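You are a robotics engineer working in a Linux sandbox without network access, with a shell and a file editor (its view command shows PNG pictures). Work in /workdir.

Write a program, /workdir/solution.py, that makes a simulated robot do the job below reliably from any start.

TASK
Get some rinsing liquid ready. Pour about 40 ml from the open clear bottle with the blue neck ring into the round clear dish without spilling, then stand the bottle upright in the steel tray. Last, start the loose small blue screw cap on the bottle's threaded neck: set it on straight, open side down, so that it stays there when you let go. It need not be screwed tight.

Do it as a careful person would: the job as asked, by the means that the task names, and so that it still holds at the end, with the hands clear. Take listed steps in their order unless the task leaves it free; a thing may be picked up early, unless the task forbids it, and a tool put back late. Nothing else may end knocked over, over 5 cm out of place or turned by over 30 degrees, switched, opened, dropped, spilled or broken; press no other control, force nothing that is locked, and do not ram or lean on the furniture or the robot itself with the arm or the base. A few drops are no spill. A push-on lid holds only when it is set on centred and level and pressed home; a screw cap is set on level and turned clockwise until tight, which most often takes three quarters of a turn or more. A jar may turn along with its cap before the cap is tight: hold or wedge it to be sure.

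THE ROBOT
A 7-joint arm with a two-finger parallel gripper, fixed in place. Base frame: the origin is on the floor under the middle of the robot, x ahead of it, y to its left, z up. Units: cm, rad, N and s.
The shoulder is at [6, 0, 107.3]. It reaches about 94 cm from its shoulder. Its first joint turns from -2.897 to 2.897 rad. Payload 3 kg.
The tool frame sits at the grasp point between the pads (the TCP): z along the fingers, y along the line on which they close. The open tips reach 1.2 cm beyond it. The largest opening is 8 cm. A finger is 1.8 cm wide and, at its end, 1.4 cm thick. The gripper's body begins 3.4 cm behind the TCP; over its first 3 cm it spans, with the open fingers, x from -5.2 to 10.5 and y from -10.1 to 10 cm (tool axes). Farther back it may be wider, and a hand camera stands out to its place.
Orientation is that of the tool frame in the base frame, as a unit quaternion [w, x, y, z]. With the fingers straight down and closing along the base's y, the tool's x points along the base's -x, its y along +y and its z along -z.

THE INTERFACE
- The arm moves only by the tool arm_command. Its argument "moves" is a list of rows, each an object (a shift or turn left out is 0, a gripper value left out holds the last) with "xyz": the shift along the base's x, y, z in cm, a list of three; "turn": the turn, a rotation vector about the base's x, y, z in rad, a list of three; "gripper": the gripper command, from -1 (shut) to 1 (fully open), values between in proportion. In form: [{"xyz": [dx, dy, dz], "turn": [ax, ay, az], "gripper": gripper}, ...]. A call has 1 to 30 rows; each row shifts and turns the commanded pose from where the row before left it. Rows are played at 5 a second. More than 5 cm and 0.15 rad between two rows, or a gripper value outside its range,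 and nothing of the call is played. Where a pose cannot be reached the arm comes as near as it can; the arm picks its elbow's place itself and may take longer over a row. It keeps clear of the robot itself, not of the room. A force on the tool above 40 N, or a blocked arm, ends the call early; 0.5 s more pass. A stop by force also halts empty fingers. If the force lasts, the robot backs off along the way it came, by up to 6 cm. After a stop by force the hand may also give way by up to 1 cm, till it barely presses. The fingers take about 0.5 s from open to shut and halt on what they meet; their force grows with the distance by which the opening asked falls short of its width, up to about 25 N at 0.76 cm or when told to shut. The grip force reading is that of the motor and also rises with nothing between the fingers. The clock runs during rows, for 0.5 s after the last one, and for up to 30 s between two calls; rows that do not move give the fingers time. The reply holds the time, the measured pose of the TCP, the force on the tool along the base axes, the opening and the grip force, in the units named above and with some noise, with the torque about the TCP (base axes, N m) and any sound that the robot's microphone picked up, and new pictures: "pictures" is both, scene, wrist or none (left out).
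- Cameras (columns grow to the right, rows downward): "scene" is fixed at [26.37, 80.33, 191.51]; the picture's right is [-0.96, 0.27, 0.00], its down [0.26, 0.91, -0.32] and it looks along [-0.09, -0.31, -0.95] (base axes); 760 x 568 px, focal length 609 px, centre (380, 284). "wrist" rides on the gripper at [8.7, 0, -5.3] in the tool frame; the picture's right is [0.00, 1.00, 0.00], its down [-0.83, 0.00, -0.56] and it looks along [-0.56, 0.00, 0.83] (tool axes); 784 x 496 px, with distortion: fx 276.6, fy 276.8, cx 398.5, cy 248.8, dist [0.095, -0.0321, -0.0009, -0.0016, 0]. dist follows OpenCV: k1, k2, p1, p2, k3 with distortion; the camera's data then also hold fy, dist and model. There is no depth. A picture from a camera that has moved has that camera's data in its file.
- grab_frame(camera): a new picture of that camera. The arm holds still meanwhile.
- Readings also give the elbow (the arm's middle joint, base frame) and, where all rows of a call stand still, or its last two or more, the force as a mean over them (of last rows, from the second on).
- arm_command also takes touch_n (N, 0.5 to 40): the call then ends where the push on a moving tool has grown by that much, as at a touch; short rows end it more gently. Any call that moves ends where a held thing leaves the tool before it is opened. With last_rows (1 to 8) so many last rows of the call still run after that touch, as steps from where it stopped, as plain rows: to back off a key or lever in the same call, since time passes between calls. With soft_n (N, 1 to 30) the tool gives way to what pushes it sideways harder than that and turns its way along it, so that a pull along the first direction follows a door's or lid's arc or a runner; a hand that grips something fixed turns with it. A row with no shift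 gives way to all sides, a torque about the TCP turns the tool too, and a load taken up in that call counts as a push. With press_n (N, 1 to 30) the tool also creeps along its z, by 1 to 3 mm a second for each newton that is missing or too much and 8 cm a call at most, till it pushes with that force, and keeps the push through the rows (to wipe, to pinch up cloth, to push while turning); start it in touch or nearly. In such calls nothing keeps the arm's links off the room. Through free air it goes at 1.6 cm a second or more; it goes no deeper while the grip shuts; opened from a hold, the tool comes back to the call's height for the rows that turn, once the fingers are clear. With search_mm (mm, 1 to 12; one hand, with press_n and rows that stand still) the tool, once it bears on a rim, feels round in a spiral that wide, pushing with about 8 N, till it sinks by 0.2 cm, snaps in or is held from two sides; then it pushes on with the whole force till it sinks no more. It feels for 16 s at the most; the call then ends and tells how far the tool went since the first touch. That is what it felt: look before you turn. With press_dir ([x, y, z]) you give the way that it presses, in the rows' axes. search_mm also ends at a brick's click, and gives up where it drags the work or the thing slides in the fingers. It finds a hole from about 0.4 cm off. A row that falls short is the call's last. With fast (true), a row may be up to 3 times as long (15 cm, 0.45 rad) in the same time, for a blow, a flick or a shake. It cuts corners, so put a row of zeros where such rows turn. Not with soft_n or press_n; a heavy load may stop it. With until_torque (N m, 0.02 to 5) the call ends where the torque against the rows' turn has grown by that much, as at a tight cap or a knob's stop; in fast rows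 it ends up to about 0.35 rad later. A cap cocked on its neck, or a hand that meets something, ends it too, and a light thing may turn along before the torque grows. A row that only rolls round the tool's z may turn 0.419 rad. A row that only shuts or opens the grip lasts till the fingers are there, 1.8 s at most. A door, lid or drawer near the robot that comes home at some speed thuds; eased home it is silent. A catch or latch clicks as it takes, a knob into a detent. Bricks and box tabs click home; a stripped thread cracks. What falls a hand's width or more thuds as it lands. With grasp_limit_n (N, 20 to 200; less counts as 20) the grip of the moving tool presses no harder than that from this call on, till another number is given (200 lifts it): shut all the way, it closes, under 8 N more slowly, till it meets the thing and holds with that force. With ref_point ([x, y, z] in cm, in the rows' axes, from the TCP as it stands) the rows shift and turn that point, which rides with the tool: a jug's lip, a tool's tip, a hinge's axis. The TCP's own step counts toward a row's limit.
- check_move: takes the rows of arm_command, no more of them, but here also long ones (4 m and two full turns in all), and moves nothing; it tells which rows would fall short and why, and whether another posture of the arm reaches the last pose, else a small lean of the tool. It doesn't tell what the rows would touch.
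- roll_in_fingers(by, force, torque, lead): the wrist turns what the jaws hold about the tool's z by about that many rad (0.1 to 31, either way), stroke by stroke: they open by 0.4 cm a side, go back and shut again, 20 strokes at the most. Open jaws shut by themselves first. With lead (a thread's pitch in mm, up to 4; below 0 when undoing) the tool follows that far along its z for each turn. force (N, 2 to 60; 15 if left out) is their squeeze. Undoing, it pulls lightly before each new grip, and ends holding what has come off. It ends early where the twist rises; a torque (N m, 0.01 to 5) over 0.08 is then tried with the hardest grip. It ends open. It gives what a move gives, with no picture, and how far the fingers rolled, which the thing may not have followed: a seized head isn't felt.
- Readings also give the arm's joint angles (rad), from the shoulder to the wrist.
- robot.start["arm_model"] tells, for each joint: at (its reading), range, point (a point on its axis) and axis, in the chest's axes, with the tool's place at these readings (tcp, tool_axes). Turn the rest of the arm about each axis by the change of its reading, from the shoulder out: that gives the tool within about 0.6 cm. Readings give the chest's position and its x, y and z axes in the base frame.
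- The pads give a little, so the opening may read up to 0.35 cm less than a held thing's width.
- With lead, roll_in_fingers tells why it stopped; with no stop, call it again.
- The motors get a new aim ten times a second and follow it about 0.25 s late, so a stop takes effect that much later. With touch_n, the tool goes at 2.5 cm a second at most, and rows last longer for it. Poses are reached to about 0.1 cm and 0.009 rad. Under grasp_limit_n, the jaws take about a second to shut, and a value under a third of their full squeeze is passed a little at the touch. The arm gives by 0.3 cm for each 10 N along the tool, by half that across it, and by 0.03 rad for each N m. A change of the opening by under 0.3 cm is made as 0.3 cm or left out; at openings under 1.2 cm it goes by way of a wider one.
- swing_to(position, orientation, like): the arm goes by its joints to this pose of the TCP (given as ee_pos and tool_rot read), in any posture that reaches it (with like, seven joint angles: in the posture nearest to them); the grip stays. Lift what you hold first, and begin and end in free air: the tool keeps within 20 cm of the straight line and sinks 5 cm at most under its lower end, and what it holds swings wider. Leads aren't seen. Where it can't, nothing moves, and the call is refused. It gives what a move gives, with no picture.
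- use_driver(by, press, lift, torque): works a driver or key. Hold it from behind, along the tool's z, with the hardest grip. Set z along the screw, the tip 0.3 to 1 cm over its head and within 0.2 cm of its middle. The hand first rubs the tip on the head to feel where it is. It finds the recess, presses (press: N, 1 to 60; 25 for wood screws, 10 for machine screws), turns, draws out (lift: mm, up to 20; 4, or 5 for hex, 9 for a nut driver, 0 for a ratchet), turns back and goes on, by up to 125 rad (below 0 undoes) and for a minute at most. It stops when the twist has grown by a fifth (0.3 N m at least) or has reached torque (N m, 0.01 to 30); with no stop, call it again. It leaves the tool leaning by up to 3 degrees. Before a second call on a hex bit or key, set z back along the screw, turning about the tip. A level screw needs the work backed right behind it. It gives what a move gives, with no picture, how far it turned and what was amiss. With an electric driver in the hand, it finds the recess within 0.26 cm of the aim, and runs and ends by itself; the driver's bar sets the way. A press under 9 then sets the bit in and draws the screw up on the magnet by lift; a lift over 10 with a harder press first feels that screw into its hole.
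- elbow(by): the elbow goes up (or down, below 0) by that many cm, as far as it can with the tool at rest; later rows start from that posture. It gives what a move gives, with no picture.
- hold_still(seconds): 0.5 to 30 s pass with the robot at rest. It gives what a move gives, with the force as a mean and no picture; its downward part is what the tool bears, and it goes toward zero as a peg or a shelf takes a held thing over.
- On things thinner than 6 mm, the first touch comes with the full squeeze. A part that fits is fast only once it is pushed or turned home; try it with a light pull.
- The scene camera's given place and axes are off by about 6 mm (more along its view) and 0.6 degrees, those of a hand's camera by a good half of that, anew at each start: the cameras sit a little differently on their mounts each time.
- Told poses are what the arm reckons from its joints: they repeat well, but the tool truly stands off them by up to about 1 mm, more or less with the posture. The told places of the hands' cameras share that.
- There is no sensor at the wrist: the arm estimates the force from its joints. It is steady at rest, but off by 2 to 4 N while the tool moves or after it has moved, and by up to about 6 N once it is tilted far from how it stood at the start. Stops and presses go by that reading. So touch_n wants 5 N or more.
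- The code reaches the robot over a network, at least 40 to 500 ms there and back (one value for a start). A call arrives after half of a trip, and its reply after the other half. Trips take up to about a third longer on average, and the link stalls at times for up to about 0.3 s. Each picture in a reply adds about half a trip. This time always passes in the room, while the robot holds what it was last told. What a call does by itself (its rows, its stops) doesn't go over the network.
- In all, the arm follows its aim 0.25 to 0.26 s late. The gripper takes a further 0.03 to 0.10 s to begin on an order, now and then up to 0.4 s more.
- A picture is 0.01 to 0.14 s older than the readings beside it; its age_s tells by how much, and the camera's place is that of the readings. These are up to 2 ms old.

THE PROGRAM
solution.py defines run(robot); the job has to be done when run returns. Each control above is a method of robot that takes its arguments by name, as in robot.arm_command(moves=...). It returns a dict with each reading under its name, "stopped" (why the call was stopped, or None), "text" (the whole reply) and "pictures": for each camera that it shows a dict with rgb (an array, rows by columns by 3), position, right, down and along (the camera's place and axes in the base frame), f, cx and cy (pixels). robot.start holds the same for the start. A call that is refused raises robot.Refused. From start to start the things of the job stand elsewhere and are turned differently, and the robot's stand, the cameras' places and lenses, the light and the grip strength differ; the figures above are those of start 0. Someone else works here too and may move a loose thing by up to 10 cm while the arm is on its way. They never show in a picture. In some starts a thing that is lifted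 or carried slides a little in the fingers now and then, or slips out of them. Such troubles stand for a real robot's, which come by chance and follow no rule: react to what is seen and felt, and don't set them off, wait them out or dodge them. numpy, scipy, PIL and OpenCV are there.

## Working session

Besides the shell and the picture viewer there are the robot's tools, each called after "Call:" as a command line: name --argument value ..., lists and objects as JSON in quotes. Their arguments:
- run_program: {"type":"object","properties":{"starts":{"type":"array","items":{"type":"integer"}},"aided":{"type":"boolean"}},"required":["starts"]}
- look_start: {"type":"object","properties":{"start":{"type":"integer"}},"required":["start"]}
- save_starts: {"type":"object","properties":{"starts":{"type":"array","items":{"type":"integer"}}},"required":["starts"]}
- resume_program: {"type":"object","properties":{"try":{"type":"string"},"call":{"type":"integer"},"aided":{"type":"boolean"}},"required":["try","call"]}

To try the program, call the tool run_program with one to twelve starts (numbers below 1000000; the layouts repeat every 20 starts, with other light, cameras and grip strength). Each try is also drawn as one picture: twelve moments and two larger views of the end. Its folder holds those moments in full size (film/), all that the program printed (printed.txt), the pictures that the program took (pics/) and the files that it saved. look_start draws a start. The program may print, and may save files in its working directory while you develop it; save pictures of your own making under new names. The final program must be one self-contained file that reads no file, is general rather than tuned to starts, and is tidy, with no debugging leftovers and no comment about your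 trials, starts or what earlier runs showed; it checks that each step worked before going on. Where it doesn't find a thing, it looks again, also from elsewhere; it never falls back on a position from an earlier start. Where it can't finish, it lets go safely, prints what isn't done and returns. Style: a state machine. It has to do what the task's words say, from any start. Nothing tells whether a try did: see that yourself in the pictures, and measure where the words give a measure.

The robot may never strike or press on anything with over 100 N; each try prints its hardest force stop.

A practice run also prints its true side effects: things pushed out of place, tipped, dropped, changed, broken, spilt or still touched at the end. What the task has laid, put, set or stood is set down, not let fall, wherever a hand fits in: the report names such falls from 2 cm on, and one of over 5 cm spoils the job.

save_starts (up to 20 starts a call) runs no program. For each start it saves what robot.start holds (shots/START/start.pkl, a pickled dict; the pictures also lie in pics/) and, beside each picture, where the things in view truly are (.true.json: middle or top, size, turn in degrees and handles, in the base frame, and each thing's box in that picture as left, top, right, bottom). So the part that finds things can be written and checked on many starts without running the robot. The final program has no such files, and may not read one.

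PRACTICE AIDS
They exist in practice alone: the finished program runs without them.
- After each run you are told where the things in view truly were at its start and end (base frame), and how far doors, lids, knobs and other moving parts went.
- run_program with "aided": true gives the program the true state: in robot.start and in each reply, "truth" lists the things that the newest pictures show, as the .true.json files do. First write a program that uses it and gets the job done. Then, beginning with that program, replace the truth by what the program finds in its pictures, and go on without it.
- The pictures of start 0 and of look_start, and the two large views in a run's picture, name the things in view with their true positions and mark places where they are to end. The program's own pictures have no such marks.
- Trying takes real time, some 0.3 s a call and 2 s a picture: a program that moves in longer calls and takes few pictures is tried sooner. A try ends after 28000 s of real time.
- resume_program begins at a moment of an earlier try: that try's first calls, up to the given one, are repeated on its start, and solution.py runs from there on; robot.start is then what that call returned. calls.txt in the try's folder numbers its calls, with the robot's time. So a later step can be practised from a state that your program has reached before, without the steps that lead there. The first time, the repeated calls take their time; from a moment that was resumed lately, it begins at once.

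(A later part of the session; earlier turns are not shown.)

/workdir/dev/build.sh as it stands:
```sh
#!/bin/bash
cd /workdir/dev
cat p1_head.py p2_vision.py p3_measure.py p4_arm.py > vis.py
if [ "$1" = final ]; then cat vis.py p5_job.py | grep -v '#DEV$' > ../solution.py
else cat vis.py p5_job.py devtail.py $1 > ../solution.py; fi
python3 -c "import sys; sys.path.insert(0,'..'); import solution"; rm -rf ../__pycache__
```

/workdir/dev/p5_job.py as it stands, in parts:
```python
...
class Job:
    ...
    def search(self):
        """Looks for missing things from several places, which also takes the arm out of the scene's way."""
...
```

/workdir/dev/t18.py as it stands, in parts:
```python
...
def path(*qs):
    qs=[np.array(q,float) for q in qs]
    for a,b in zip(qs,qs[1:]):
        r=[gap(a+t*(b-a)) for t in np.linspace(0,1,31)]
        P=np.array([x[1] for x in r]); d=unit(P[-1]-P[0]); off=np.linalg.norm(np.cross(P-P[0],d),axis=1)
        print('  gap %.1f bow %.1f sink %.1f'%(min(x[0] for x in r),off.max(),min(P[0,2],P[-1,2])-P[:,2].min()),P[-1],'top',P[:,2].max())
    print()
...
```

Call:
run_program --starts '[100,101,102,103,104,105,106,107,108,109,110,111]'

```text
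start 100: the program ran to its end; ended at 324 s after 184 calls; force stops 0; side effects: none; picture: runs/033_start100/film.png
truly, at the start (base frame, cm): alcohol bottle middle [26.5, 78.0, 93.4], turned -134.0 degrees; rinsing dish middle [44.3, 67.2, 88.0], turned -74.0 degrees; steel parts tray top [-1.6, 65.6, 86.3], turned 97.0 degrees; lid middle [12.0, 65.0, 86.8], turned 0.0 degrees
truly, at the end (base frame, cm): alcohol bottle middle [-1.7, 65.6, 93.8], turned -150.0 degrees; rinsing dish middle [44.3, 67.2, 88.0], turned -74.0 degrees; lid middle [-1.7, 65.6, 101.0], turned -55.0 degrees; steel parts tray middle [-1.6, 65.6, 87.1], turned 99.0 degrees; marker pen middle [-5.5, 83.5, 86.9], turned 4.0 degrees; green circuit board middle [10.0, 86.0, 86.7], turned 5.0 degrees; aluminium work block middle [-5.0, 91.0, 87.0], turned 20.0 degrees; precision screwdriver middle [-1.7, 98.5, 86.8], turned -66.0 degrees; wire splice middle [23.0, 85.5, 86.3], turned -5.0 degrees; blue circuit board middle [10.0, 97.0, 86.7], turned 12.0 degrees
truly, parts that move: cell tester button slides from 0 (shut) to 2 (open) mm: -0 at the start, -0 to -0 on the way, -0 at the end; cell charger button slides from 0 (shut) to 2 (open) mm: -0 at the start, -0 to -0 on the way, -0 at the end
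0 s: survey
0 s: view_tray
9 s: view_dish
12 s: view_bottle
25 s: grasp_bottle
42 s: judge_amount
  0.0 ml poured so far
42 s: pour
74 s: judge_amount
  31.4 ml poured so far
74 s: pour
  the bottle has slid by 0.10 cm
79 s: regrip
96 s: view_bottle
110 s: grasp_bottle
126 s: judge_amount
  28.9 ml poured so far
126 s: pour
154 s: judge_amount
  29.3 ml poured so far
154 s: pour
178 s: judge_amount
  35.7 ml poured so far
178 s: pour
  the bottle has slid by 0.10 cm
184 s: regrip
200 s: view_bottle
214 s: grasp_bottle
231 s: judge_amount
  40.4 ml poured so far
231 s: stand_bottle
262 s: view_tray
267 s: view_neck
281 s: view_cap
285 s: grasp_cap
298 s: bring_cap
305 s: set_cap
321 s: check_cap
done: pour 40 ml into the dish
done: stand the bottle in the tray
done: start the cap on the neck

start 101: the program ran to its end; ended at 183 s after 131 calls; force stops 0; side effects: none; picture: runs/033_start101/film.png
truly, at the start (base frame, cm): alcohol bottle middle [43.9, 50.8, 93.4], turned -153.0 degrees; rinsing dish middle [55.6, 60.9, 88.0], turned -102.0 degrees; steel parts tray top [12.3, 65.2, 86.3], turned 14.0 degrees; lid middle [12.0, 55.0, 86.8], turned 0.0 degrees; marker pen middle [-5.5, 73.5, 86.9], turned 4.0 degrees; steel parts tray middle [12.3, 65.2, 87.1], turned 16.0 degrees; aluminium work block middle [-5.0, 81.0, 87.0], turned 20.0 degrees
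truly, at the end (base frame, cm): alcohol bottle middle [13.8, 65.7, 93.8], turned -162.0 degrees; rinsing dish middle [55.6, 60.9, 88.0], turned -102.0 degrees; lid middle [13.8, 65.7, 101.0], turned -53.0 degrees; steel parts tray middle [12.3, 65.2, 87.1], turned 16.0 degrees; green circuit board middle [10.0, 76.0, 86.7], turned 5.0 degrees; wire splice middle [23.0, 75.5, 86.3], turned -5.0 degrees; marker pen middle [-5.5, 73.5, 86.9], turned 4.0 degrees; blue circuit board middle [10.0, 87.0, 86.7], turned 12.0 degrees; aluminium work block middle [-5.0, 81.0, 87.0], turned 20.0 degrees; red circuit board middle [21.0, 90.0, 86.7], turned -8.0 degrees; precision screwdriver middle [-1.7, 88.5, 86.8], turned -66.0 degrees; precision screwdriver middle [38.5, 82.1, 86.8], turned -104.0 degrees; cell charger button middle [12.8, 97.5, 88.2], slid to -0.0 (shut 0.0, open 0.2); insulating tape middle [33.0, 92.0, 86.9], turned 0.0 degrees
truly, parts that move: cell tester button slides from 0 (shut) to 2 (open) mm: -0 at the start, -0 to -0 on the way, -0 at the end; hot air gun switch turns from -12 (shut) to 12 (open) degrees: -12 at the start, -12 to -12 on the way, -12 at the end; alcohol spray bottle trigger turns from 0 (shut) to 20 (open) degrees: -0 at the start, -0 to -0 on the way, -0 at the end; cell charger button slides from 0 (shut) to 2 (open) mm: -0 at the start, -0 to -0 on the way, -0 at the end
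0 s: survey
0 s: view_tray
10 s: view_dish
12 s: view_bottle
23 s: grasp_bottle
38 s: judge_amount
  0.0 ml poured so far
38 s: pour
65 s: judge_amount
  31.0 ml poured so far
65 s: pour
86 s: judge_amount
  33.1 ml poured so far
86 s: pour
107 s: judge_amount
  37.4 ml poured so far
107 s: stand_bottle
130 s: view_tray
134 s: view_neck
147 s: view_cap
150 s: grasp_cap
160 s: bring_cap
166 s: set_cap
181 s: check_cap
done: pour 40 ml into the dish
done: stand the bottle in the tray
done: start the cap on the neck

start 102: the program ran to its end; ended at 179 s after 103 calls; force stops 0; side effects: none; picture: runs/033_start102/film.png
truly, at the start (base frame, cm): alcohol bottle middle [21.5, 57.6, 93.4], turned -85.0 degrees; rinsing dish middle [35.3, 57.3, 88.0], turned 81.0 degrees; steel parts tray top [14.6, 69.9, 86.3], turned 15.0 degrees; lid middle [7.0, 60.0, 86.8], turned 0.0 degrees
truly, at the end (base frame, cm): alcohol bottle middle [14.6, 69.9, 93.8], turned -90.0 degrees; rinsing dish middle [35.3, 57.3, 88.0], turned 81.0 degrees; lid middle [14.6, 69.9, 101.0], turned -58.0 degrees; steel parts tray middle [14.6, 69.9, 87.1], turned 17.0 degrees; wire splice middle [18.0, 80.5, 86.3], turned -5.0 degrees; green circuit board middle [5.0, 81.0, 86.7], turned 5.0 degrees; precision screwdriver middle [33.5, 87.1, 86.8], turned -104.0 degrees; blue circuit board middle [5.0, 92.0, 86.7], turned 12.0 degrees; red circuit board middle [16.0, 95.0, 86.7], turned -8.0 degrees; marker pen middle [-10.5, 78.5, 86.9], turned 4.0 degrees; aluminium work block middle [-10.0, 86.0, 87.0], turned 20.0 degrees; insulating tape middle [28.0, 97.0, 86.9], turned 0.0 degrees; cell charger button middle [7.8, 102.5, 88.2], slid to -0.0 (shut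 0.0, open 0.2); precision screwdriver middle [-6.7, 93.5, 86.8], turned -66.0 degrees
truly, parts that move: cell tester button slides from 0 (shut) to 2 (open) mm: -0 at the start, -0 to -0 on the way, -0 at the end; hot air gun switch turns from -12 (shut) to 12 (open) degrees: -12 at the start, -12 to -12 on the way, -12 at the end; cell charger button slides from 0 (shut) to 2 (open) mm: -0 at the start, -0 to -0 on the way, -0 at the end
0 s: survey
0 s: view_tray
9 s: view_dish
12 s: view_bottle
26 s: grasp_bottle
46 s: judge_amount
  0.0 ml poured so far
46 s: pour
74 s: judge_amount
  31.9 ml poured so far
74 s: pour
98 s: judge_amount
  39.5 ml poured so far
98 s: stand_bottle
119 s: view_tray
123 s: view_neck
136 s: view_cap
141 s: grasp_cap
152 s: bring_cap
160 s: set_cap
176 s: check_cap
done: pour 40 ml into the dish
done: stand the bottle in the tray
done: start the cap on the neck

start 103: the program ran to its end; ended at 165 s after 115 calls; force stops 0; side effects: none; picture: runs/033_start103/film.png
truly, at the start (base frame, cm): alcohol bottle middle [65.5, 18.9, 93.4], turned 174.0 degrees; rinsing dish middle [74.7, 8.6, 88.0], turned -79.0 degrees; steel parts tray top [32.2, 42.9, 86.3], turned -34.0 degrees; lid middle [47.4, 30.4, 86.8], turned -45.0 degrees; steel parts tray middle [32.2, 42.9, 87.1], turned -32.0 degrees; marker pen middle [48.1, 55.9, 86.9], turned -41.0 degrees; aluminium work block middle [53.7, 60.8, 87.0], turned -25.0 degrees
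truly, at the end (base frame, cm): alcohol bottle middle [32.4, 42.9, 93.8], turned -148.0 degrees; rinsing dish middle [74.7, 8.6, 88.0], turned -79.0 degrees; lid middle [32.4, 42.9, 101.0], turned -105.0 degrees; steel parts tray middle [32.2, 42.9, 87.1], turned -32.0 degrees; marker pen middle [48.1, 55.9, 86.9], turned -41.0 degrees; aluminium work block middle [53.7, 60.8, 87.0], turned -25.0 degrees; green circuit board middle [60.8, 46.7, 86.7], turned -40.0 degrees
truly, parts that move: cell tester button slides from 0 (shut) to 2 (open) mm: -0 at the start, -0 to -0 on the way, -0 at the end; cell charger button slides from 0 (shut) to 2 (open) mm: -0 at the start, -0 to -0 on the way, -0 at the end; carton lid turns from 0 (shut) to 120 (open) degrees: -0 at the start, -0 to -0 on the way, -0 at the end
0 s: survey
0 s: view_tray
8 s: view_dish
12 s: view_bottle
24 s: grasp_bottle
40 s: judge_amount
  0.0 ml poured so far
40 s: pour
64 s: judge_amount
  28.5 ml poured so far
64 s: pour
86 s: judge_amount
  42.5 ml poured so far
86 s: stand_bottle
113 s: view_tray
117 s: view_neck
128 s: view_cap
132 s: grasp_cap
142 s: bring_cap
148 s: set_cap
163 s: check_cap
done: pour 40 ml into the dish
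done: stand the bottle in the tray
done: start the cap on the neck

start 104: the program ran to its end; ended at 176 s after 107 calls; force stops 0; side effects: none; picture: runs/033_start104/film.png
truly, at the start (base frame, cm): alcohol bottle middle [16.0, 70.5, 93.4], turned 170.0 degrees; rinsing dish middle [37.3, 69.0, 88.0], turned 149.0 degrees; steel parts tray top [1.8, 68.6, 86.3], turned 3.0 degrees; lid middle [7.0, 60.0, 86.8], turned 0.0 degrees
truly, at the end (base frame, cm): alcohol bottle middle [-0.1, 68.7, 93.8], turned -158.0 degrees; rinsing dish middle [37.3, 69.0, 88.0], turned 149.0 degrees; lid middle [-0.1, 68.7, 101.0], turned -61.0 degrees; steel parts tray middle [1.8, 68.6, 87.1], turned 5.0 degrees; green circuit board middle [5.0, 81.0, 86.7], turned 5.0 degrees; marker pen middle [-10.5, 78.5, 86.9], turned 4.0 degrees; aluminium work block middle [-10.0, 86.0, 87.0], turned 20.0 degrees; wire splice middle [18.0, 80.5, 86.3], turned -5.0 degrees; blue circuit board middle [5.0, 92.0, 86.7], turned 12.0 degrees; precision screwdriver middle [-6.7, 93.5, 86.8], turned -66.0 degrees
truly, parts that move: cell tester button slides from 0 (shut) to 2 (open) mm: -0 at the start, -0 to -0 on the way, -0 at the end; cell charger button slides from 0 (shut) to 2 (open) mm: -0 at the start, -0 to -0 on the way, -0 at the end; hot air gun switch turns from -12 (shut) to 12 (open) degrees: -12 at the start, -12 to -12 on the way, -12 at the end
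0 s: survey
0 s: view_tray
8 s: view_dish
12 s: view_bottle
26 s: grasp_bottle
44 s: judge_amount
  0.0 ml poured so far
44 s: pour
73 s: judge_amount
  29.7 ml poured so far
73 s: pour
96 s: judge_amount
  39.5 ml poured so far
96 s: stand_bottle
119 s: view_tray
124 s: view_neck
135 s: view_cap
140 s: grasp_cap
151 s: bring_cap
158 s: set_cap
173 s: check_cap
done: pour 40 ml into the dish
done: stand the bottle in the tray
done: start the cap on the neck

start 105: the program ran to its end; ended at 198 s after 111 calls; force stops 0; side effects: none; picture: runs/033_start105/film.png
truly, at the start (base frame, cm): alcohol bottle middle [24.2, 73.8, 93.4], turned 51.0 degrees; rinsing dish middle [52.5, 67.3, 88.0], turned 122.0 degrees; steel parts tray top [1.3, 65.0, 86.3], turned -66.0 degrees; lid middle [12.0, 60.0, 86.8], turned 0.0 degrees
truly, at the end (base frame, cm): alcohol bottle middle [1.4, 64.9, 93.8], turned 50.0 degrees; rinsing dish middle [52.5, 67.3, 88.0], turned 122.0 degrees; lid middle [1.4, 64.9, 101.0], turned -57.0 degrees; steel parts tray middle [1.3, 65.0, 87.1], turned -64.0 degrees; marker pen middle [-5.5, 78.5, 86.9], turned 4.0 degrees; green circuit board middle [10.0, 81.0, 86.7], turned 5.0 degrees; aluminium work block middle [-5.0, 86.0, 87.0], turned 20.0 degrees; wire splice middle [23.0, 80.5, 86.3], turned -5.0 degrees; precision screwdriver middle [-1.7, 93.5, 86.8], turned -66.0 degrees; blue circuit board middle [10.0, 92.0, 86.7], turned 12.0 degrees
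truly, parts that move: cell tester button slides from 0 (shut) to 2 (open) mm: -0 at the start, -0 to -0 on the way, -0 at the end; cell charger button slides from 0 (shut) to 2 (open) mm: -0 at the start, -0 to -0 on the way, -0 at the end; alcohol spray bottle trigger turns from 0 (shut) to 20 (open) degrees: -0 at the start, -0 to -0 on the way, -0 at the end
0 s: survey
0 s: view_tray
9 s: view_dish
12 s: view_bottle
24 s: grasp_bottle
41 s: judge_amount
  0.0 ml poured so far
41 s: pour
75 s: judge_amount
  30.2 ml poured so far
75 s: pour
100 s: judge_amount
  38.7 ml poured so far
100 s: stand_bottle
132 s: view_tray
138 s: view_neck
152 s: view_cap
157 s: grasp_cap
170 s: bring_cap
178 s: set_cap
194 s: check_cap
done: pour 40 ml into the dish
done: stand the bottle in the tray
done: start the cap on the neck

start 106: the program ran to its end; ended at 216 s after 150 calls; force stops 0; side effects: none; picture: runs/033_start106/film.png
truly, at the start (base frame, cm): alcohol bottle middle [57.9, 26.3, 93.4], turned -42.0 degrees; rinsing dish middle [83.6, 14.1, 88.0], turned -137.0 degrees; steel parts tray top [39.4, 52.5, 86.3], turned 133.0 degrees; lid middle [47.4, 37.5, 86.8], turned -45.0 degrees; steel parts tray middle [39.4, 52.5, 87.1], turned 135.0 degrees; carton lid middle [-0.9, 80.1, 94.0], turned to -0.0 degrees (shut 0.0, open 120.0)
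truly, at the end (base frame, cm): alcohol bottle middle [39.5, 52.4, 93.8], turned -41.0 degrees; rinsing dish middle [83.6, 14.1, 88.0], turned -137.0 degrees; lid middle [39.5, 52.4, 101.0], turned -97.0 degrees; steel parts tray middle [39.4, 52.5, 87.1], turned 134.0 degrees; marker pen middle [48.1, 63.0, 86.9], turned -41.0 degrees; aluminium work block middle [53.7, 67.9, 87.0], turned -25.0 degrees; green circuit board middle [60.8, 53.8, 86.7], turned -40.0 degrees; precision screwdriver middle [61.4, 70.9, 86.8], turned -111.0 degrees; blue circuit board middle [68.6, 61.5, 86.7], turned -33.0 degrees; solder wire dispenser middle [47.3, 82.0, 86.7], turned 45.0 degrees; wire splice middle [69.7, 44.2, 86.3], turned -50.0 degrees
truly, parts that move: carton lid turns from 0 (shut) to 120 (open) degrees: -0 at the start, -0 to -0 on the way, -0 at the end; cell tester button slides from 0 (shut) to 2 (open) mm: -0 at the start, -0 to -0 on the way, -0 at the end; hot air gun switch turns from -12 (shut) to 12 (open) degrees: -12 at the start, -12 to -12 on the way, -12 at the end; alcohol spray bottle trigger turns from 0 (shut) to 20 (open) degrees: -0 at the start, -0 to -0 on the way, -0 at the end; cell charger button slides from 0 (shut) to 2 (open) mm: -0 at the start, -0 to -0 on the way, -0 at the end
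0 s: survey
0 s: view_tray
9 s: view_dish
12 s: view_bottle
24 s: grasp_bottle
38 s: judge_amount
  0.0 ml poured so far
38 s: pour
65 s: judge_amount
  26.8 ml poured so far
65 s: pour
  the bottle has slid by 0.11 cm
79 s: regrip
90 s: view_bottle
102 s: grasp_bottle
114 s: judge_amount
  31.0 ml poured so far
114 s: pour
138 s: judge_amount
  41.2 ml poured so far
138 s: stand_bottle
164 s: view_tray
168 s: view_neck
178 s: view_cap
183 s: grasp_cap
192 s: bring_cap
199 s: set_cap
214 s: check_cap
done: pour 40 ml into the dish
done: stand the bottle in the tray
done: start the cap on the neck

start 107: the program ran to its end; ended at 171 s after 104 calls; force stops 0; side effects: none; picture: runs/033_start107/film.png
truly, at the start (base frame, cm): alcohol bottle middle [25.2, 53.6, 93.4], turned -16.0 degrees; rinsing dish middle [30.8, 70.3, 88.0], turned -22.0 degrees; steel parts tray top [12.1, 70.8, 86.3], turned -9.0 degrees; lid middle [12.0, 60.0, 86.8], turned 0.0 degrees; steel parts tray middle [12.1, 70.8, 87.1], turned -7.0 degrees
truly, at the end (base frame, cm): alcohol bottle middle [10.6, 71.0, 93.8], turned -23.0 degrees; rinsing dish middle [30.8, 70.3, 88.0], turned -21.0 degrees; lid middle [10.6, 71.0, 101.0], turned -50.0 degrees; steel parts tray middle [12.1, 70.8, 87.1], turned -7.0 degrees; green circuit board middle [10.0, 81.0, 86.7], turned 5.0 degrees; wire splice middle [23.0, 80.5, 86.3], turned -5.0 degrees; marker pen middle [-5.5, 78.5, 86.9], turned 4.0 degrees; aluminium work block middle [-5.0, 86.0, 87.0], turned 20.0 degrees; blue circuit board middle [10.0, 92.0, 86.7], turned 12.0 degrees; precision screwdriver middle [-1.7, 93.5, 86.8], turned -66.0 degrees; red circuit board middle [21.0, 95.0, 86.7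], turned -8.0 degrees; cell charger button middle [12.8, 102.5, 88.2], slid to -0.0 (shut 0.0, open 0.2); precision screwdriver middle [38.5, 87.1, 86.8], turned -104.0 degrees; insulating tape middle [33.0, 97.0, 86.9], turned 0.0 degrees
truly, parts that move: cell tester button slides from 0 (shut) to 2 (open) mm: -0 at the start, -0 to -0 on the way, -0 at the end; cell charger button slides from 0 (shut) to 2 (open) mm: -0 at the start, -0 to -0 on the way, -0 at the end
0 s: survey
0 s: view_tray
9 s: view_dish
12 s: view_bottle
25 s: grasp_bottle
43 s: judge_amount
  0.0 ml poured so far
43 s: pour
74 s: judge_amount
  31.0 ml poured so far
74 s: pour
96 s: judge_amount
  42.5 ml poured so far
96 s: stand_bottle
112 s: view_tray
116 s: view_neck
131 s: view_cap
135 s: grasp_cap
146 s: bring_cap
  the cap has slid by 0.38 cm
153 s: set_cap
168 s: check_cap
done: pour 40 ml into the dish
done: stand the bottle in the tray
done: start the cap on the neck

start 108: the program ran to its end; ended at 172 s after 110 calls; force stops 0; side effects: none; picture: runs/033_start108/film.png
truly, at the start (base frame, cm): alcohol bottle middle [27.9, 57.2, 93.4], turned -96.0 degrees; rinsing dish middle [51.7, 50.9, 88.0], turned -178.0 degrees; steel parts tray top [8.8, 58.2, 86.3], turned -94.0 degrees; lid middle [17.0, 55.0, 86.8], turned 0.0 degrees
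truly, at the end (base frame, cm): alcohol bottle middle [9.8, 59.0, 93.8], turned -103.0 degrees; rinsing dish middle [51.7, 50.9, 88.0], turned -178.0 degrees; lid middle [9.8, 59.0, 101.0], turned -60.0 degrees; steel parts tray middle [8.8, 58.2, 87.1], turned -92.0 degrees; marker pen middle [-0.5, 73.5, 86.9], turned 4.0 degrees; green circuit board middle [15.0, 76.0, 86.7], turned 5.0 degrees; aluminium work block middle [0.0, 81.0, 87.0], turned 20.0 degrees; wire splice middle [28.0, 75.5, 86.3], turned -5.0 degrees; blue circuit board middle [15.0, 87.0, 86.7], turned 12.0 degrees; precision screwdriver middle [3.3, 88.5, 86.8], turned -66.0 degrees
truly, parts that move: cell tester button slides from 0 (shut) to 2 (open) mm: -0 at the start, -0 to -0 on the way, -0 at the end; cell charger button slides from 0 (shut) to 2 (open) mm: -0 at the start, -0 to -0 on the way, -0 at the end
0 s: survey
0 s: view_tray
9 s: view_dish
12 s: view_bottle
24 s: grasp_bottle
40 s: judge_amount
  0.0 ml poured so far
40 s: pour
68 s: judge_amount
  28.0 ml poured so far
68 s: pour
90 s: judge_amount
  37.4 ml poured so far
90 s: stand_bottle
114 s: view_tray
119 s: view_neck
132 s: view_cap
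136 s: grasp_cap
147 s: bring_cap
  the cap has slid by 0.49 cm
154 s: set_cap
169 s: check_cap
done: pour 40 ml into the dish
done: stand the bottle in the tray
done: start the cap on the neck

start 109: the program ran to its end; ended at 175 s after 118 calls; force stops 0; side effects: none; picture: runs/033_start109/film.png
truly, at the start (base frame, cm): alcohol bottle middle [78.6, 15.2, 93.4], turned -151.0 degrees; rinsing dish middle [64.3, 24.9, 88.0], turned 144.0 degrees; steel parts tray top [41.0, 54.3, 86.3], turned 29.0 degrees; lid middle [47.4, 37.5, 86.8], turned -45.0 degrees
truly, at the end (base frame, cm): alcohol bottle middle [40.9, 54.3, 93.8], turned -109.0 degrees; rinsing dish middle [64.3, 24.9, 88.0], turned 144.0 degrees; lid middle [40.9, 54.3, 101.0], turned -97.0 degrees; steel parts tray middle [41.0, 54.3, 87.1], turned 31.0 degrees; marker pen middle [48.1, 62.9, 86.9], turned -41.0 degrees; aluminium work block middle [53.7, 67.9, 87.0], turned -25.0 degrees; green circuit board middle [60.8, 53.7, 86.7], turned -40.0 degrees; precision screwdriver middle [61.4, 70.9, 86.8], turned -111.0 degrees; blue circuit board middle [68.6, 61.5, 86.7], turned -33.0 degrees; solder wire dispenser middle [47.3, 81.9, 86.7], turned 45.0 degrees; wire splice middle [69.7, 44.2, 86.3], turned -50.0 degrees
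truly, parts that move: cell tester button slides from 0 (shut) to 2 (open) mm: -0 at the start, -0 to -0 on the way, -0 at the end; cell charger button slides from 0 (shut) to 2 (open) mm: -0 at the start, -0 to -0 on the way, -0 at the end
0 s: survey
0 s: view_tray
6 s: view_dish
9 s: view_bottle
24 s: grasp_bottle
40 s: judge_amount
  0.0 ml poured so far
40 s: pour
68 s: judge_amount
  26.8 ml poured so far
68 s: pour
91 s: judge_amount
  37.4 ml poured so far
91 s: stand_bottle
120 s: view_tray
127 s: view_neck
138 s: view_cap
142 s: grasp_cap
152 s: bring_cap
158 s: set_cap
172 s: check_cap
done: pour 40 ml into the dish
done: stand the bottle in the tray
done: start the cap on the neck

start 110: the program ran to its end; ended at 179 s after 109 calls; force stops 0; side effects: none; picture: runs/033_start110/film.png
truly, at the start (base frame, cm): alcohol bottle middle [29.3, 48.3, 93.4], turned -49.0 degrees; rinsing dish middle [54.2, 61.2, 88.0], turned -45.0 degrees; steel parts tray top [4.0, 61.5, 86.3], turned -20.0 degrees; lid middle [17.0, 55.0, 86.8], turned 0.0 degrees; steel parts tray middle [4.0, 61.5, 87.1], turned -18.0 degrees
truly, at the end (base frame, cm): alcohol bottle middle [3.9, 61.3, 93.8], turned -33.0 degrees; rinsing dish middle [54.2, 61.2, 88.0], turned -45.0 degrees; lid middle [3.9, 61.3, 101.0], turned -54.0 degrees; steel parts tray middle [4.0, 61.5, 87.1], turned -19.0 degrees; marker pen middle [-0.5, 73.5, 86.9], turned 4.0 degrees; green circuit board middle [15.0, 76.0, 86.7], turned 5.0 degrees; aluminium work block middle [0.0, 81.0, 87.0], turned 20.0 degrees; precision screwdriver middle [3.3, 88.5, 86.8], turned -66.0 degrees; wire splice middle [28.0, 75.5, 86.3], turned -5.0 degrees; blue circuit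 board middle [15.0, 87.0, 86.7], turned 12.0 degrees; solder wire dispenser middle [-14.5, 86.4, 86.7], turned 90.0 degrees
truly, parts that move: cell tester button slides from 0 (shut) to 2 (open) mm: -0 at the start, -0 to -0 on the way, -0 at the end; cell charger button slides from 0 (shut) to 2 (open) mm: -0 at the start, -0 to -0 on the way, -0 at the end
0 s: survey
0 s: view_tray
10 s: view_dish
13 s: view_bottle
27 s: grasp_bottle
43 s: judge_amount
  0.0 ml poured so far
43 s: pour
72 s: judge_amount
  28.5 ml poured so far
72 s: pour
94 s: judge_amount
  41.6 ml poured so far
94 s: stand_bottle
121 s: view_tray
126 s: view_neck
138 s: view_cap
142 s: grasp_cap
153 s: bring_cap
161 s: set_cap
176 s: check_cap
done: pour 40 ml into the dish
done: stand the bottle in the tray
done: start the cap on the neck

start 111: the program ran to its end; ended at 394 s after 212 calls; force stops 0; side effects: none; picture: runs/033_start111/film.png
truly, at the start (base frame, cm): alcohol bottle middle [41.9, 58.7, 93.4], turned -101.0 degrees; rinsing dish middle [25.3, 61.0, 88.0], turned 20.0 degrees; steel parts tray top [0.5, 69.2, 86.3], turned -88.0 degrees; lid middle [12.0, 65.0, 86.8], turned 0.0 degrees
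truly, at the end (base frame, cm): alcohol bottle middle [0.5, 69.0, 93.8], turned -21.0 degrees; rinsing dish middle [25.3, 61.0, 88.0], turned 20.0 degrees; lid middle [0.5, 69.0, 101.0], turned -59.0 degrees; steel parts tray middle [0.5, 69.2, 87.1], turned -86.0 degrees; marker pen middle [-5.5, 83.5, 86.9], turned 4.0 degrees; green circuit board middle [10.0, 86.0, 86.7], turned 5.0 degrees; aluminium work block middle [-5.0, 91.0, 87.0], turned 20.0 degrees; wire splice middle [23.0, 85.5, 86.3], turned -5.0 degrees; precision screwdriver middle [-1.7, 98.5, 86.8], turned -66.0 degrees; blue circuit board middle [10.0, 97.0, 86.7], turned 12.0 degrees
truly, parts that move: cell tester button slides from 0 (shut) to 2 (open) mm: -0 at the start, -0 to -0 on the way, -0 at the end; cell charger button slides from 0 (shut) to 2 (open) mm: -0 at the start, -0 to -0 on the way, -0 at the end
0 s: survey
0 s: view_tray
9 s: view_dish
12 s: view_bottle
26 s: grasp_bottle
44 s: judge_amount
  0.0 ml poured so far
44 s: pour
  the bottle has slid by 2.40 cm
  trouble: the bottle has slipped down in the fingers
51 s: recover
62 s: survey
62 s: view_tray
67 s: view_dish
69 s: view_bottle
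86 s: grasp_bottle
104 s: judge_amount
  0.0 ml poured so far
104 s: pour
  the bottle has slid by 1.49 cm
  trouble: the bottle has slipped down in the fingers
112 s: recover
  trouble: the arm stopped short: out of reach
125 s: recover
127 s: survey
127 s: view_tray
135 s: view_dish
138 s: view_bottle
154 s: grasp_bottle
171 s: judge_amount
  0.0 ml poured so far
171 s: pour
  trouble: the bottle is not in the fingers as it was
183 s: recover
  trouble: the arm stopped short: out of reach
190 s: recover
  trouble: the arm stopped short: out of reach
204 s: recover
206 s: survey
206 s: view_tray
214 s: view_dish
218 s: view_bottle
232 s: grasp_bottle
250 s: judge_amount
  -0.4 ml poured so far
250 s: pour
287 s: judge_amount
  31.0 ml poured so far
287 s: pour
310 s: judge_amount
  40.8 ml poured so far
310 s: stand_bottle
332 s: view_tray
337 s: view_neck
350 s: view_cap
354 s: grasp_cap
366 s: bring_cap
  the cap has slid by 0.52 cm
374 s: set_cap
391 s: check_cap
done: pour 40 ml into the dish
done: stand the bottle in the tray
done: start the cap on the neck
```

```bash
cd /workdir/runs/033_start111; cat printed.txt | head -5; sed -n 28,135p calls.txt | cut -c1-200; ls pics | grep png | tr '\n' ' '
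```

```text
0 s: survey
0 s: view_tray
9 s: view_dish
12 s: view_bottle
26 s: grasp_bottle
28 53.8 s arm_command
29 56.6 s arm_command
30 59.1 s arm_command
31 61.4 s arm_command
32 62.5 s arm_command
33 64.3 s arm_command
34 66.8 s swing_to
35 67.2 s grab_frame
36 69.4 s swing_to
37 69.9 s grab_frame
38 72.8 s arm_command
39 76.0 s swing_to
40 79.2 s swing_to
41 79.6 s grab_frame
42 82.2 s arm_command
43 82.5 s grab_frame
44 85.5 s arm_command
45 85.8 s grab_frame
46 92.5 s arm_command
47 92.8 s grab_frame
48 95.5 s arm_command
49 95.8 s grab_frame
50 98.2 s arm_command
51 98.6 s grab_frame
52 102.8 s arm_command
53 104.5 s arm_command
54 104.8 s grab_frame
55 105.6 s grab_frame
56 107.7 s arm_command
57 108.1 s grab_frame
58 112.0 s arm_command
59 112.4 s grab_frame
60 114.5 s arm_command
61 117.3 s arm_command
62 121.6 s arm_command
63 122.8 s arm_command
64 124.6 s hold_still
65 126.9 s arm_command
66 128.7 s arm_command
67 132.1 s swing_to
68 135.4 s swing_to
69 135.8 s grab_frame
70 137.9 s swing_to
71 138.3 s grab_frame
72 141.2 s arm_command
73 144.2 s swing_to
74 147.2 s swing_to
75 147.6 s grab_frame
76 150.1 s arm_command
77 150.5 s grab_frame
78 153.6 s arm_command
79 154.0 s grab_frame
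80 160.0 s arm_command
81 160.4 s grab_frame
82 162.9 s arm_command
83 163.3 s grab_frame
84 165.6 s arm_command
85 166.0 s grab_frame
86 169.4 s arm_command
87 171.2 s arm_command
88 171.6 s grab_frame
89 172.2 s grab_frame
90 174.2 s arm_command
91 174.6 s grab_frame
92 178.7 s arm_command
93 179.1 s grab_frame
94 183.2 s arm_command
95 183.6 s grab_frame
96 187.6 s arm_command
97 189.5 s hold_still
98 191.3 s arm_command
99 193.0 s arm_command
100 194.9 s arm_command
101 197.8 s arm_command
102 200.4 s arm_command
103 201.8 s arm_command
104 203.7 s hold_still
105 205.9 s arm_command
106 207.9 s arm_command
107 211.1 s swing_to
108 214.4 s swing_to
109 214.8 s grab_frame
110 217.6 s swing_to
111 217.9 s grab_frame
112 221.5 s arm_command
113 224.3 s swing_to
114 224.7 s grab_frame
115 227.2 s arm_command
116 227.6 s grab_frame
117 231.9 s arm_command
118 232.3 s grab_frame
119 238.9 s arm_command
120 239.3 s grab_frame
121 241.8 s arm_command
122 242.2 s grab_frame
123 244.5 s arm_command
124 244.9 s grab_frame
125 248.5 s arm_command
126 250.2 s arm_command
127 250.6 s grab_frame
128 251.2 s grab_frame
129 253.7 s arm_command
130 254.1 s grab_frame
131 257.4 s arm_command
132 257.8 s grab_frame
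133 260.7 s arm_command
134 261.0 s grab_frame
135 264.4 s arm_command
000_scene.png 000_wrist.png 001_scene.png 005_wrist.png 008_wrist.png 012_wrist.png 014_wrist.png 017_wrist.png 020_wrist.png 022_wrist.png 025_wrist.png 029_wrist.png 030_scene.png 032_wrist.png 035_wrist.png 045_wrist.png 048_wrist.png 053_wrist.png 056_wrist.png 058_wrist.png 061_wrist.png 063_wrist.png 066_wrist.png 070_wrist.png 071_scene.png 073_wrist.png 076_wrist.png 088_wrist.png 091_wrist.png 096_wrist.png 098_wrist.png 101_wrist.png 103_wrist.png 106_wrist.png 108_wrist.png 111_wrist.png 113_scene.png 115_wrist.png 117_wrist.png 120_wrist.png 136_wrist.png 139_wrist.png 142_wrist.png 145_wrist.png 147_wrist.png 149_wrist.png 152_wrist.png 154_wrist.png 157_wrist.png 158_scene.png 160_wrist.png 162_wrist.png 164_wrist.png 166_wrist.png 169_wrist.png 172_wrist.png 174_wrist.png 176_wrist.png 179_wrist.png 182_wrist.png 183_scene.png 185_wrist.png 188_wrist.png 190_wrist.png 192_wrist.png 195_wrist.png 198_wrist.png 199_scene.png 201_wrist.png 203_wrist.png 205_wrist.png 213_wrist.png 215_wrist.png 217_wrist.png 219_wrist.png 222_wrist.png 225_wrist.png 227_wrist.png 229_wrist.png 231_wrist.png 233_wrist.png 238_wrist.png 241_wrist.png 248_wrist.png 
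```

View /workdir/runs/033_start111/film.png

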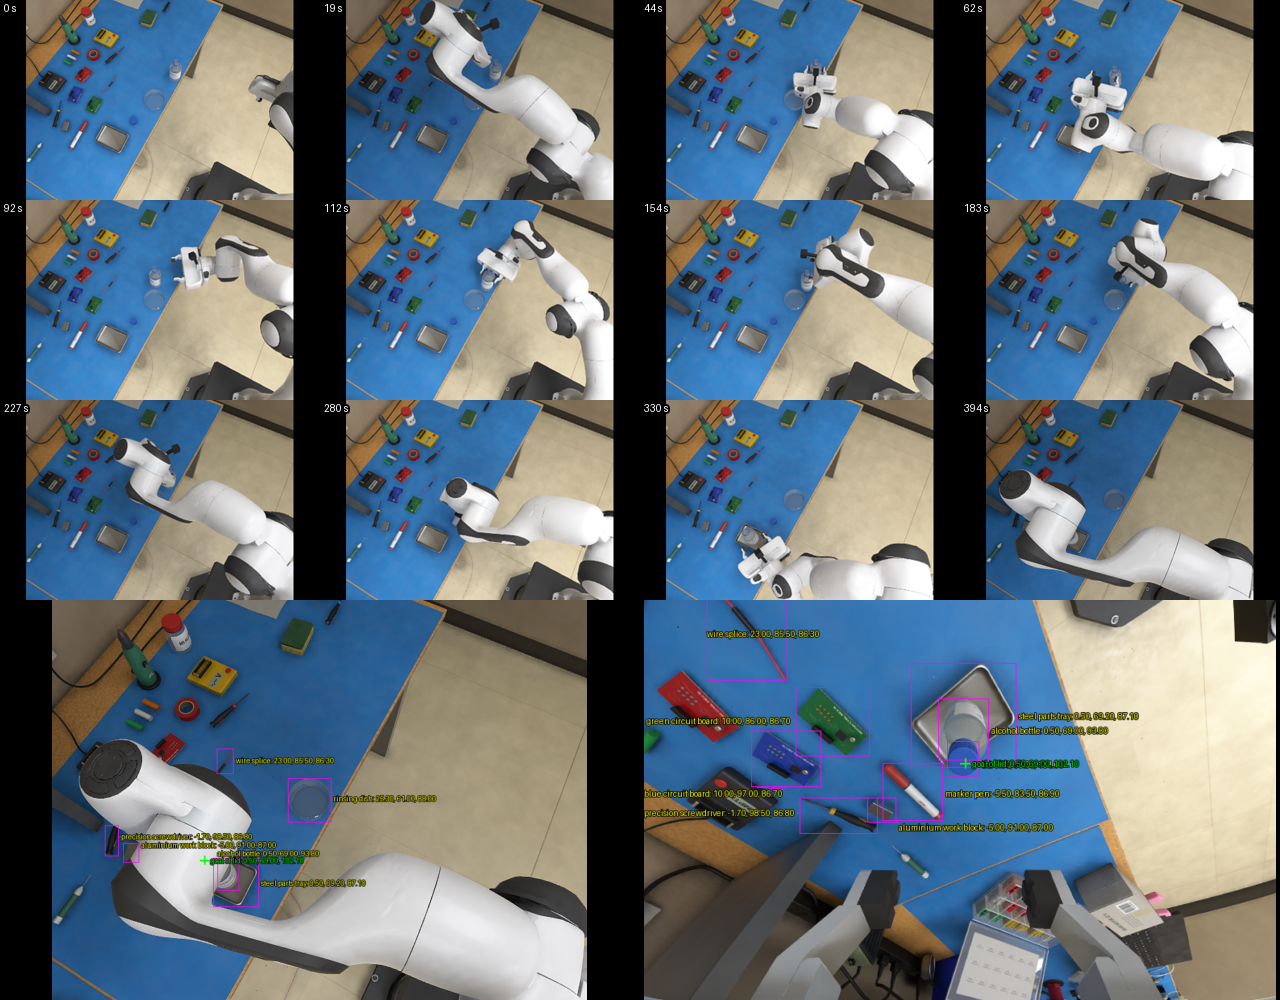

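```bash
cd /workdir/runs/033_start111; python3 - <<'E'
import cv2,numpy as np,json
ids=[29,32,35,70,73,76,111,115,117,120,136,157]
ims=[]
for i in ids:
    im=cv2.imread('pics/%03d_wrist.png'%i); j=json.load(open('pics/%03d_wrist.json'%i))
    print(i,np.round(j['position'],1),np.round(j['along'],2))
    im=cv2.resize(im,None,fx=0.6,fy=0.6); cv2.putText(im,str(i),(5,20),0,0.7,(0,0,255),2); ims.append(im)
cv2.imwrite('/workdir/pics/v.png',np.vstack([np.hstack(ims[k:k+3]) for k in range(0,12,3)]))
E
cp /workdir/solution.py /workdir/dev/sol_033.py; cd /workdir/dev; ./build.sh
```

```text
29 [ 37.   56.5 102.6] [ 0.77  0.31 -0.56]
32 [ 37.1  56.6 104.8] [ 0.77  0.31 -0.56]
35 [ 28.4  65.2 104.9] [ 0.8   0.18 -0.57]
70 [ 37.4  60.8 102.7] [-0.46  0.69 -0.56]
73 [ 37.4  60.8 104. ] [-0.46  0.69 -0.56]
76 [ 41.8  58.4 104.2] [-0.82  0.12 -0.56]
111 [ 38.   55.1 102.7] [-0.42  0.71 -0.56]
115 [ 38.1  55.1 103.9] [-0.42  0.71 -0.56]
117 [ 41.8  58.3 103.9] [-0.82  0.13 -0.56]
120 [ 28.1  60.5 106.6] [ 0.07 -0.01 -1.  ]
136 [ -1.6  66.9 125.4] [ 0.02  0.02 -1.  ]
157 [ 32.6  56.2 102.7] [ 0.69  0.45 -0.56]
```

View /workdir/pics/v.png

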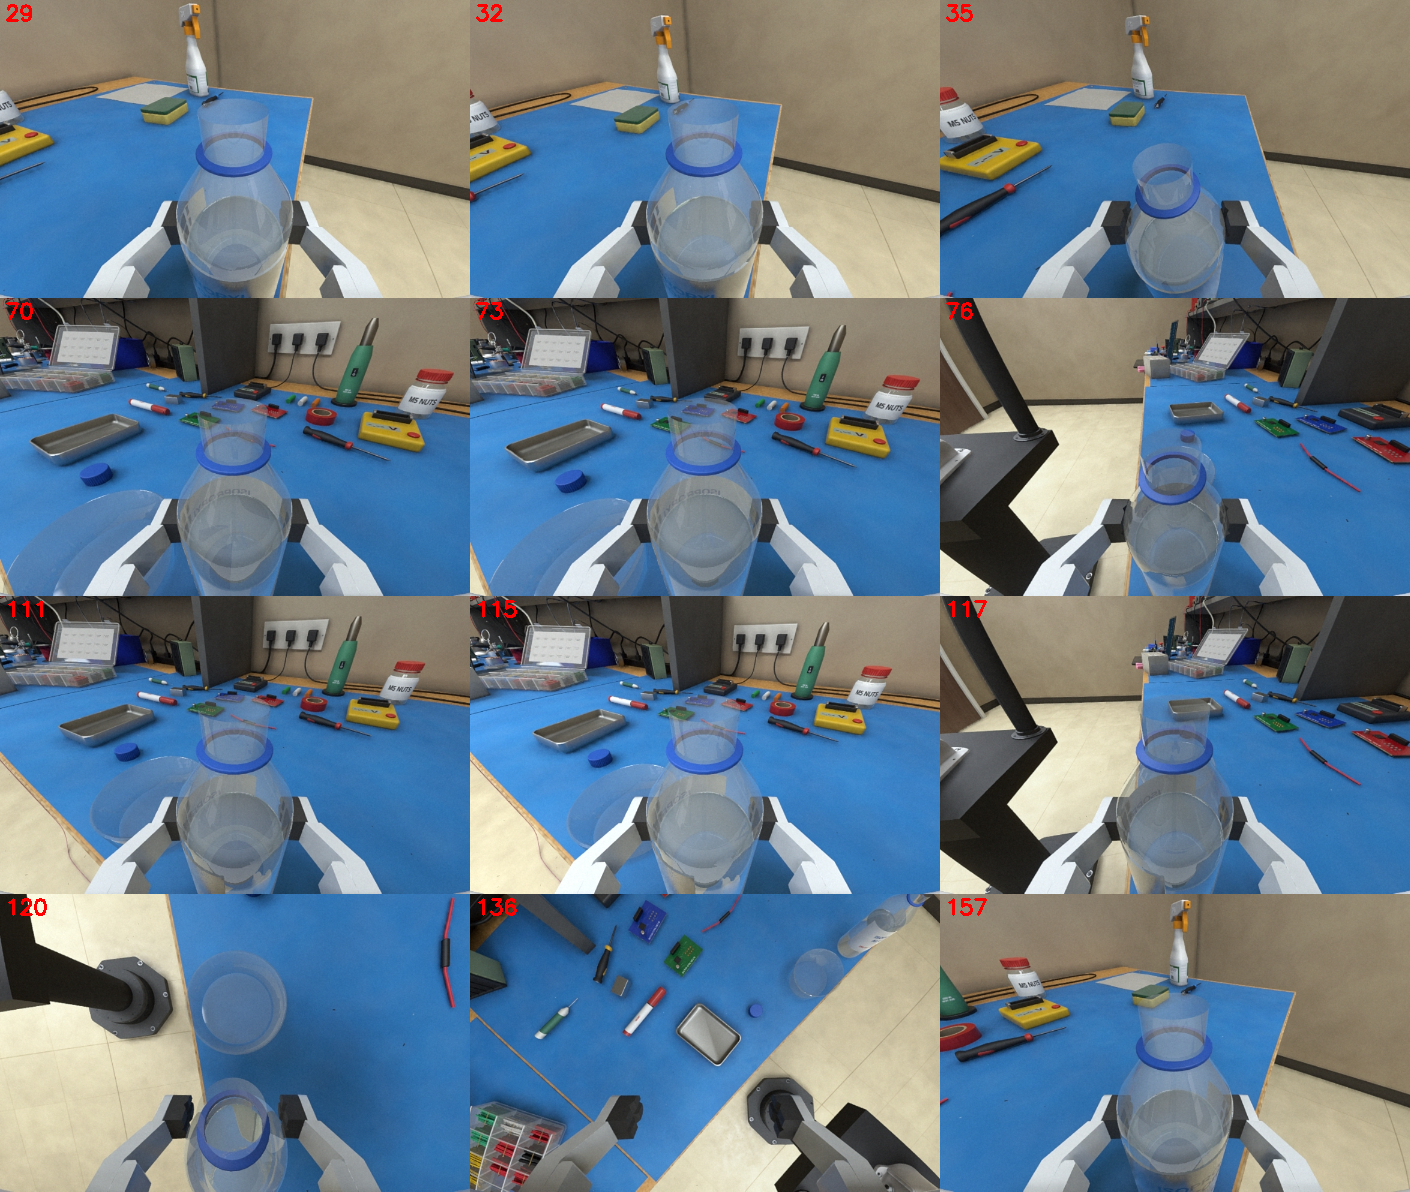

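Call:
run_program --starts '[111]' --aided true

```text
start 111: the program ran to its end; ended at 271 s after 148 calls; force stops 0; side effects: none; picture: runs/034_start111/film.png
truly, at the start (base frame, cm): alcohol bottle middle [41.9, 58.7, 93.4], turned -101.0 degrees; rinsing dish middle [25.3, 61.0, 88.0], turned 20.0 degrees; steel parts tray top [0.5, 69.2, 86.3], turned -88.0 degrees; lid middle [12.0, 65.0, 86.8], turned 0.0 degrees
truly, at the end (base frame, cm): alcohol bottle middle [0.5, 69.1, 93.8], turned -15.0 degrees; rinsing dish middle [25.3, 61.0, 88.0], turned 20.0 degrees; lid middle [0.5, 69.1, 101.0], turned -58.0 degrees; steel parts tray middle [0.5, 69.2, 87.1], turned -86.0 degrees; marker pen middle [-5.5, 83.5, 86.9], turned 4.0 degrees; green circuit board middle [10.0, 86.0, 86.7], turned 5.0 degrees; aluminium work block middle [-5.0, 91.0, 87.0], turned 20.0 degrees; wire splice middle [23.0, 85.5, 86.3], turned -5.0 degrees; precision screwdriver middle [-1.7, 98.5, 86.8], turned -66.0 degrees; blue circuit board middle [10.0, 97.0, 86.7], turned 12.0 degrees
truly, parts that move: cell tester button slides from 0 (shut) to 2 (open) mm: -0 at the start, -0 to -0 on the way, -0 at the end; cell charger button slides from 0 (shut) to 2 (open) mm: -0 at the start, -0 to -0 on the way, -0 at the end
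DOSE tilt 84.82 from 7.34 got 5.88 bias -0.04
the bottle has slid by 0.12 cm
!! 49 ['out of reach, approached as far as the arm can: row 7 (row 7: the arm is stretched; short by 0.5 cm and 0.0 rad)']
trouble: the arm stopped short: out of reach
DOSE tilt 85.72 from 5.90 got 5.52 bias 0.04
STANDING poured 40.4
the cap has slid by 0.35 cm
try [0. 0.] [-0.023  0.021 -0.513] [0.6, -1.6, 1.0]
cap on neck [-0.089  0.022 -0.018]
done: start the cap on the neck
```

```bash
cd /workdir/runs; python3 - <<'E'
import glob,re,os
n=0
for r in sorted(glob.glob('02[0-9]*')+glob.glob('03*')):
    f=r+'/full.txt' if os.path.exists(r+'/full.txt') else r+'/printed.txt'
    if not os.path.exists(f): continue
    n+=1
    T=open(f).read().split('\n'); st=''; ev=[]
    for l in T:
        m=re.match(r'(\d+) s: (\w+)',l)
        if m: st=m.group(2)
        m=re.search(r'the (\w+) has slid by (\S+)',l)
        if m and (float(m.group(2))>0.3 and m.group(1)=='bottle' or float(m.group(2))>0.55): ev.append('%s %s %s'%(m.group(1),st,m.group(2)))
        if 'trouble' in l: ev.append('T[%s:%s]'%(st,l.split('trouble:')[1].strip()[:34]))
    if ev and not r.startswith(('030','031')): print(r,'; '.join(ev))
print(n)
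E
```

```text
020_start12 bottle pour 0.61; T[grasp_bottle:the arm stopped short: out of reac]; T[recover:the arm stopped short: out of reac]; bottle stand_bottle 1.71; T[stand_bottle:the bottle has slipped down in the]
020_start35 bottle pour 0.50
027_start23 T[set_cap:the cap does not go onto the neck]
027_start25 bottle stand_bottle 0.31
027_start27 T[set_cap:the cap does not go onto the neck]
027_start28 T[pour:the dish is not under the lip]; T[pour:the dish is not under the lip]; T[pour:the dish is not under the lip]; T[pour:the dish is not under the lip]; T[pour:the dish is not under the lip]; T[pour:the dish is not under the lip]; T[pour:the dish is not under the lip]; T[pour:the dish is not under the lip]; T[pour:the dish is not under the lip]; T[pour:the dish is not under the lip]; T[pour:the dish is not under the lip]; T[pour:the dish is not under the lip]; T[pour:the dish is not under the lip]; T[pour:the dish is not under the lip]; T[pour:the dish is not under the lip]; T[pour:the dish is not under the lip]; T[pour:the dish is not under the lip]; T[pour:the dish is not under the lip]; T[pour:the dish is not under the lip]; T[pour:the dish is not under the lip]
032_start59 bottle pour 0.61; bottle pour 1.35; T[pour:the bottle has slipped down in the]
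032_start60 bottle pour 0.41; bottle pour 1.28; T[pour:the bottle has slipped down in the]
033_start111 bottle pour 2.40; T[pour:the bottle has slipped down in the]; bottle pour 1.49; T[pour:the bottle has slipped down in the]; T[recover:the arm stopped short: out of reac]; T[pour:the bottle is not in the fingers a]; T[recover:the arm stopped short: out of reac]; T[recover:the arm stopped short: out of reac]
034_start111 T[regrip:the arm stopped short: out of reac]
101
```

```bash
cd /workdir/dev; ./build.sh final; cmp ../solution.py sol_033.py && md5sum ../solution.py
```

```text
71e12c7717617d96c692651e09360831  ../solution.py
```

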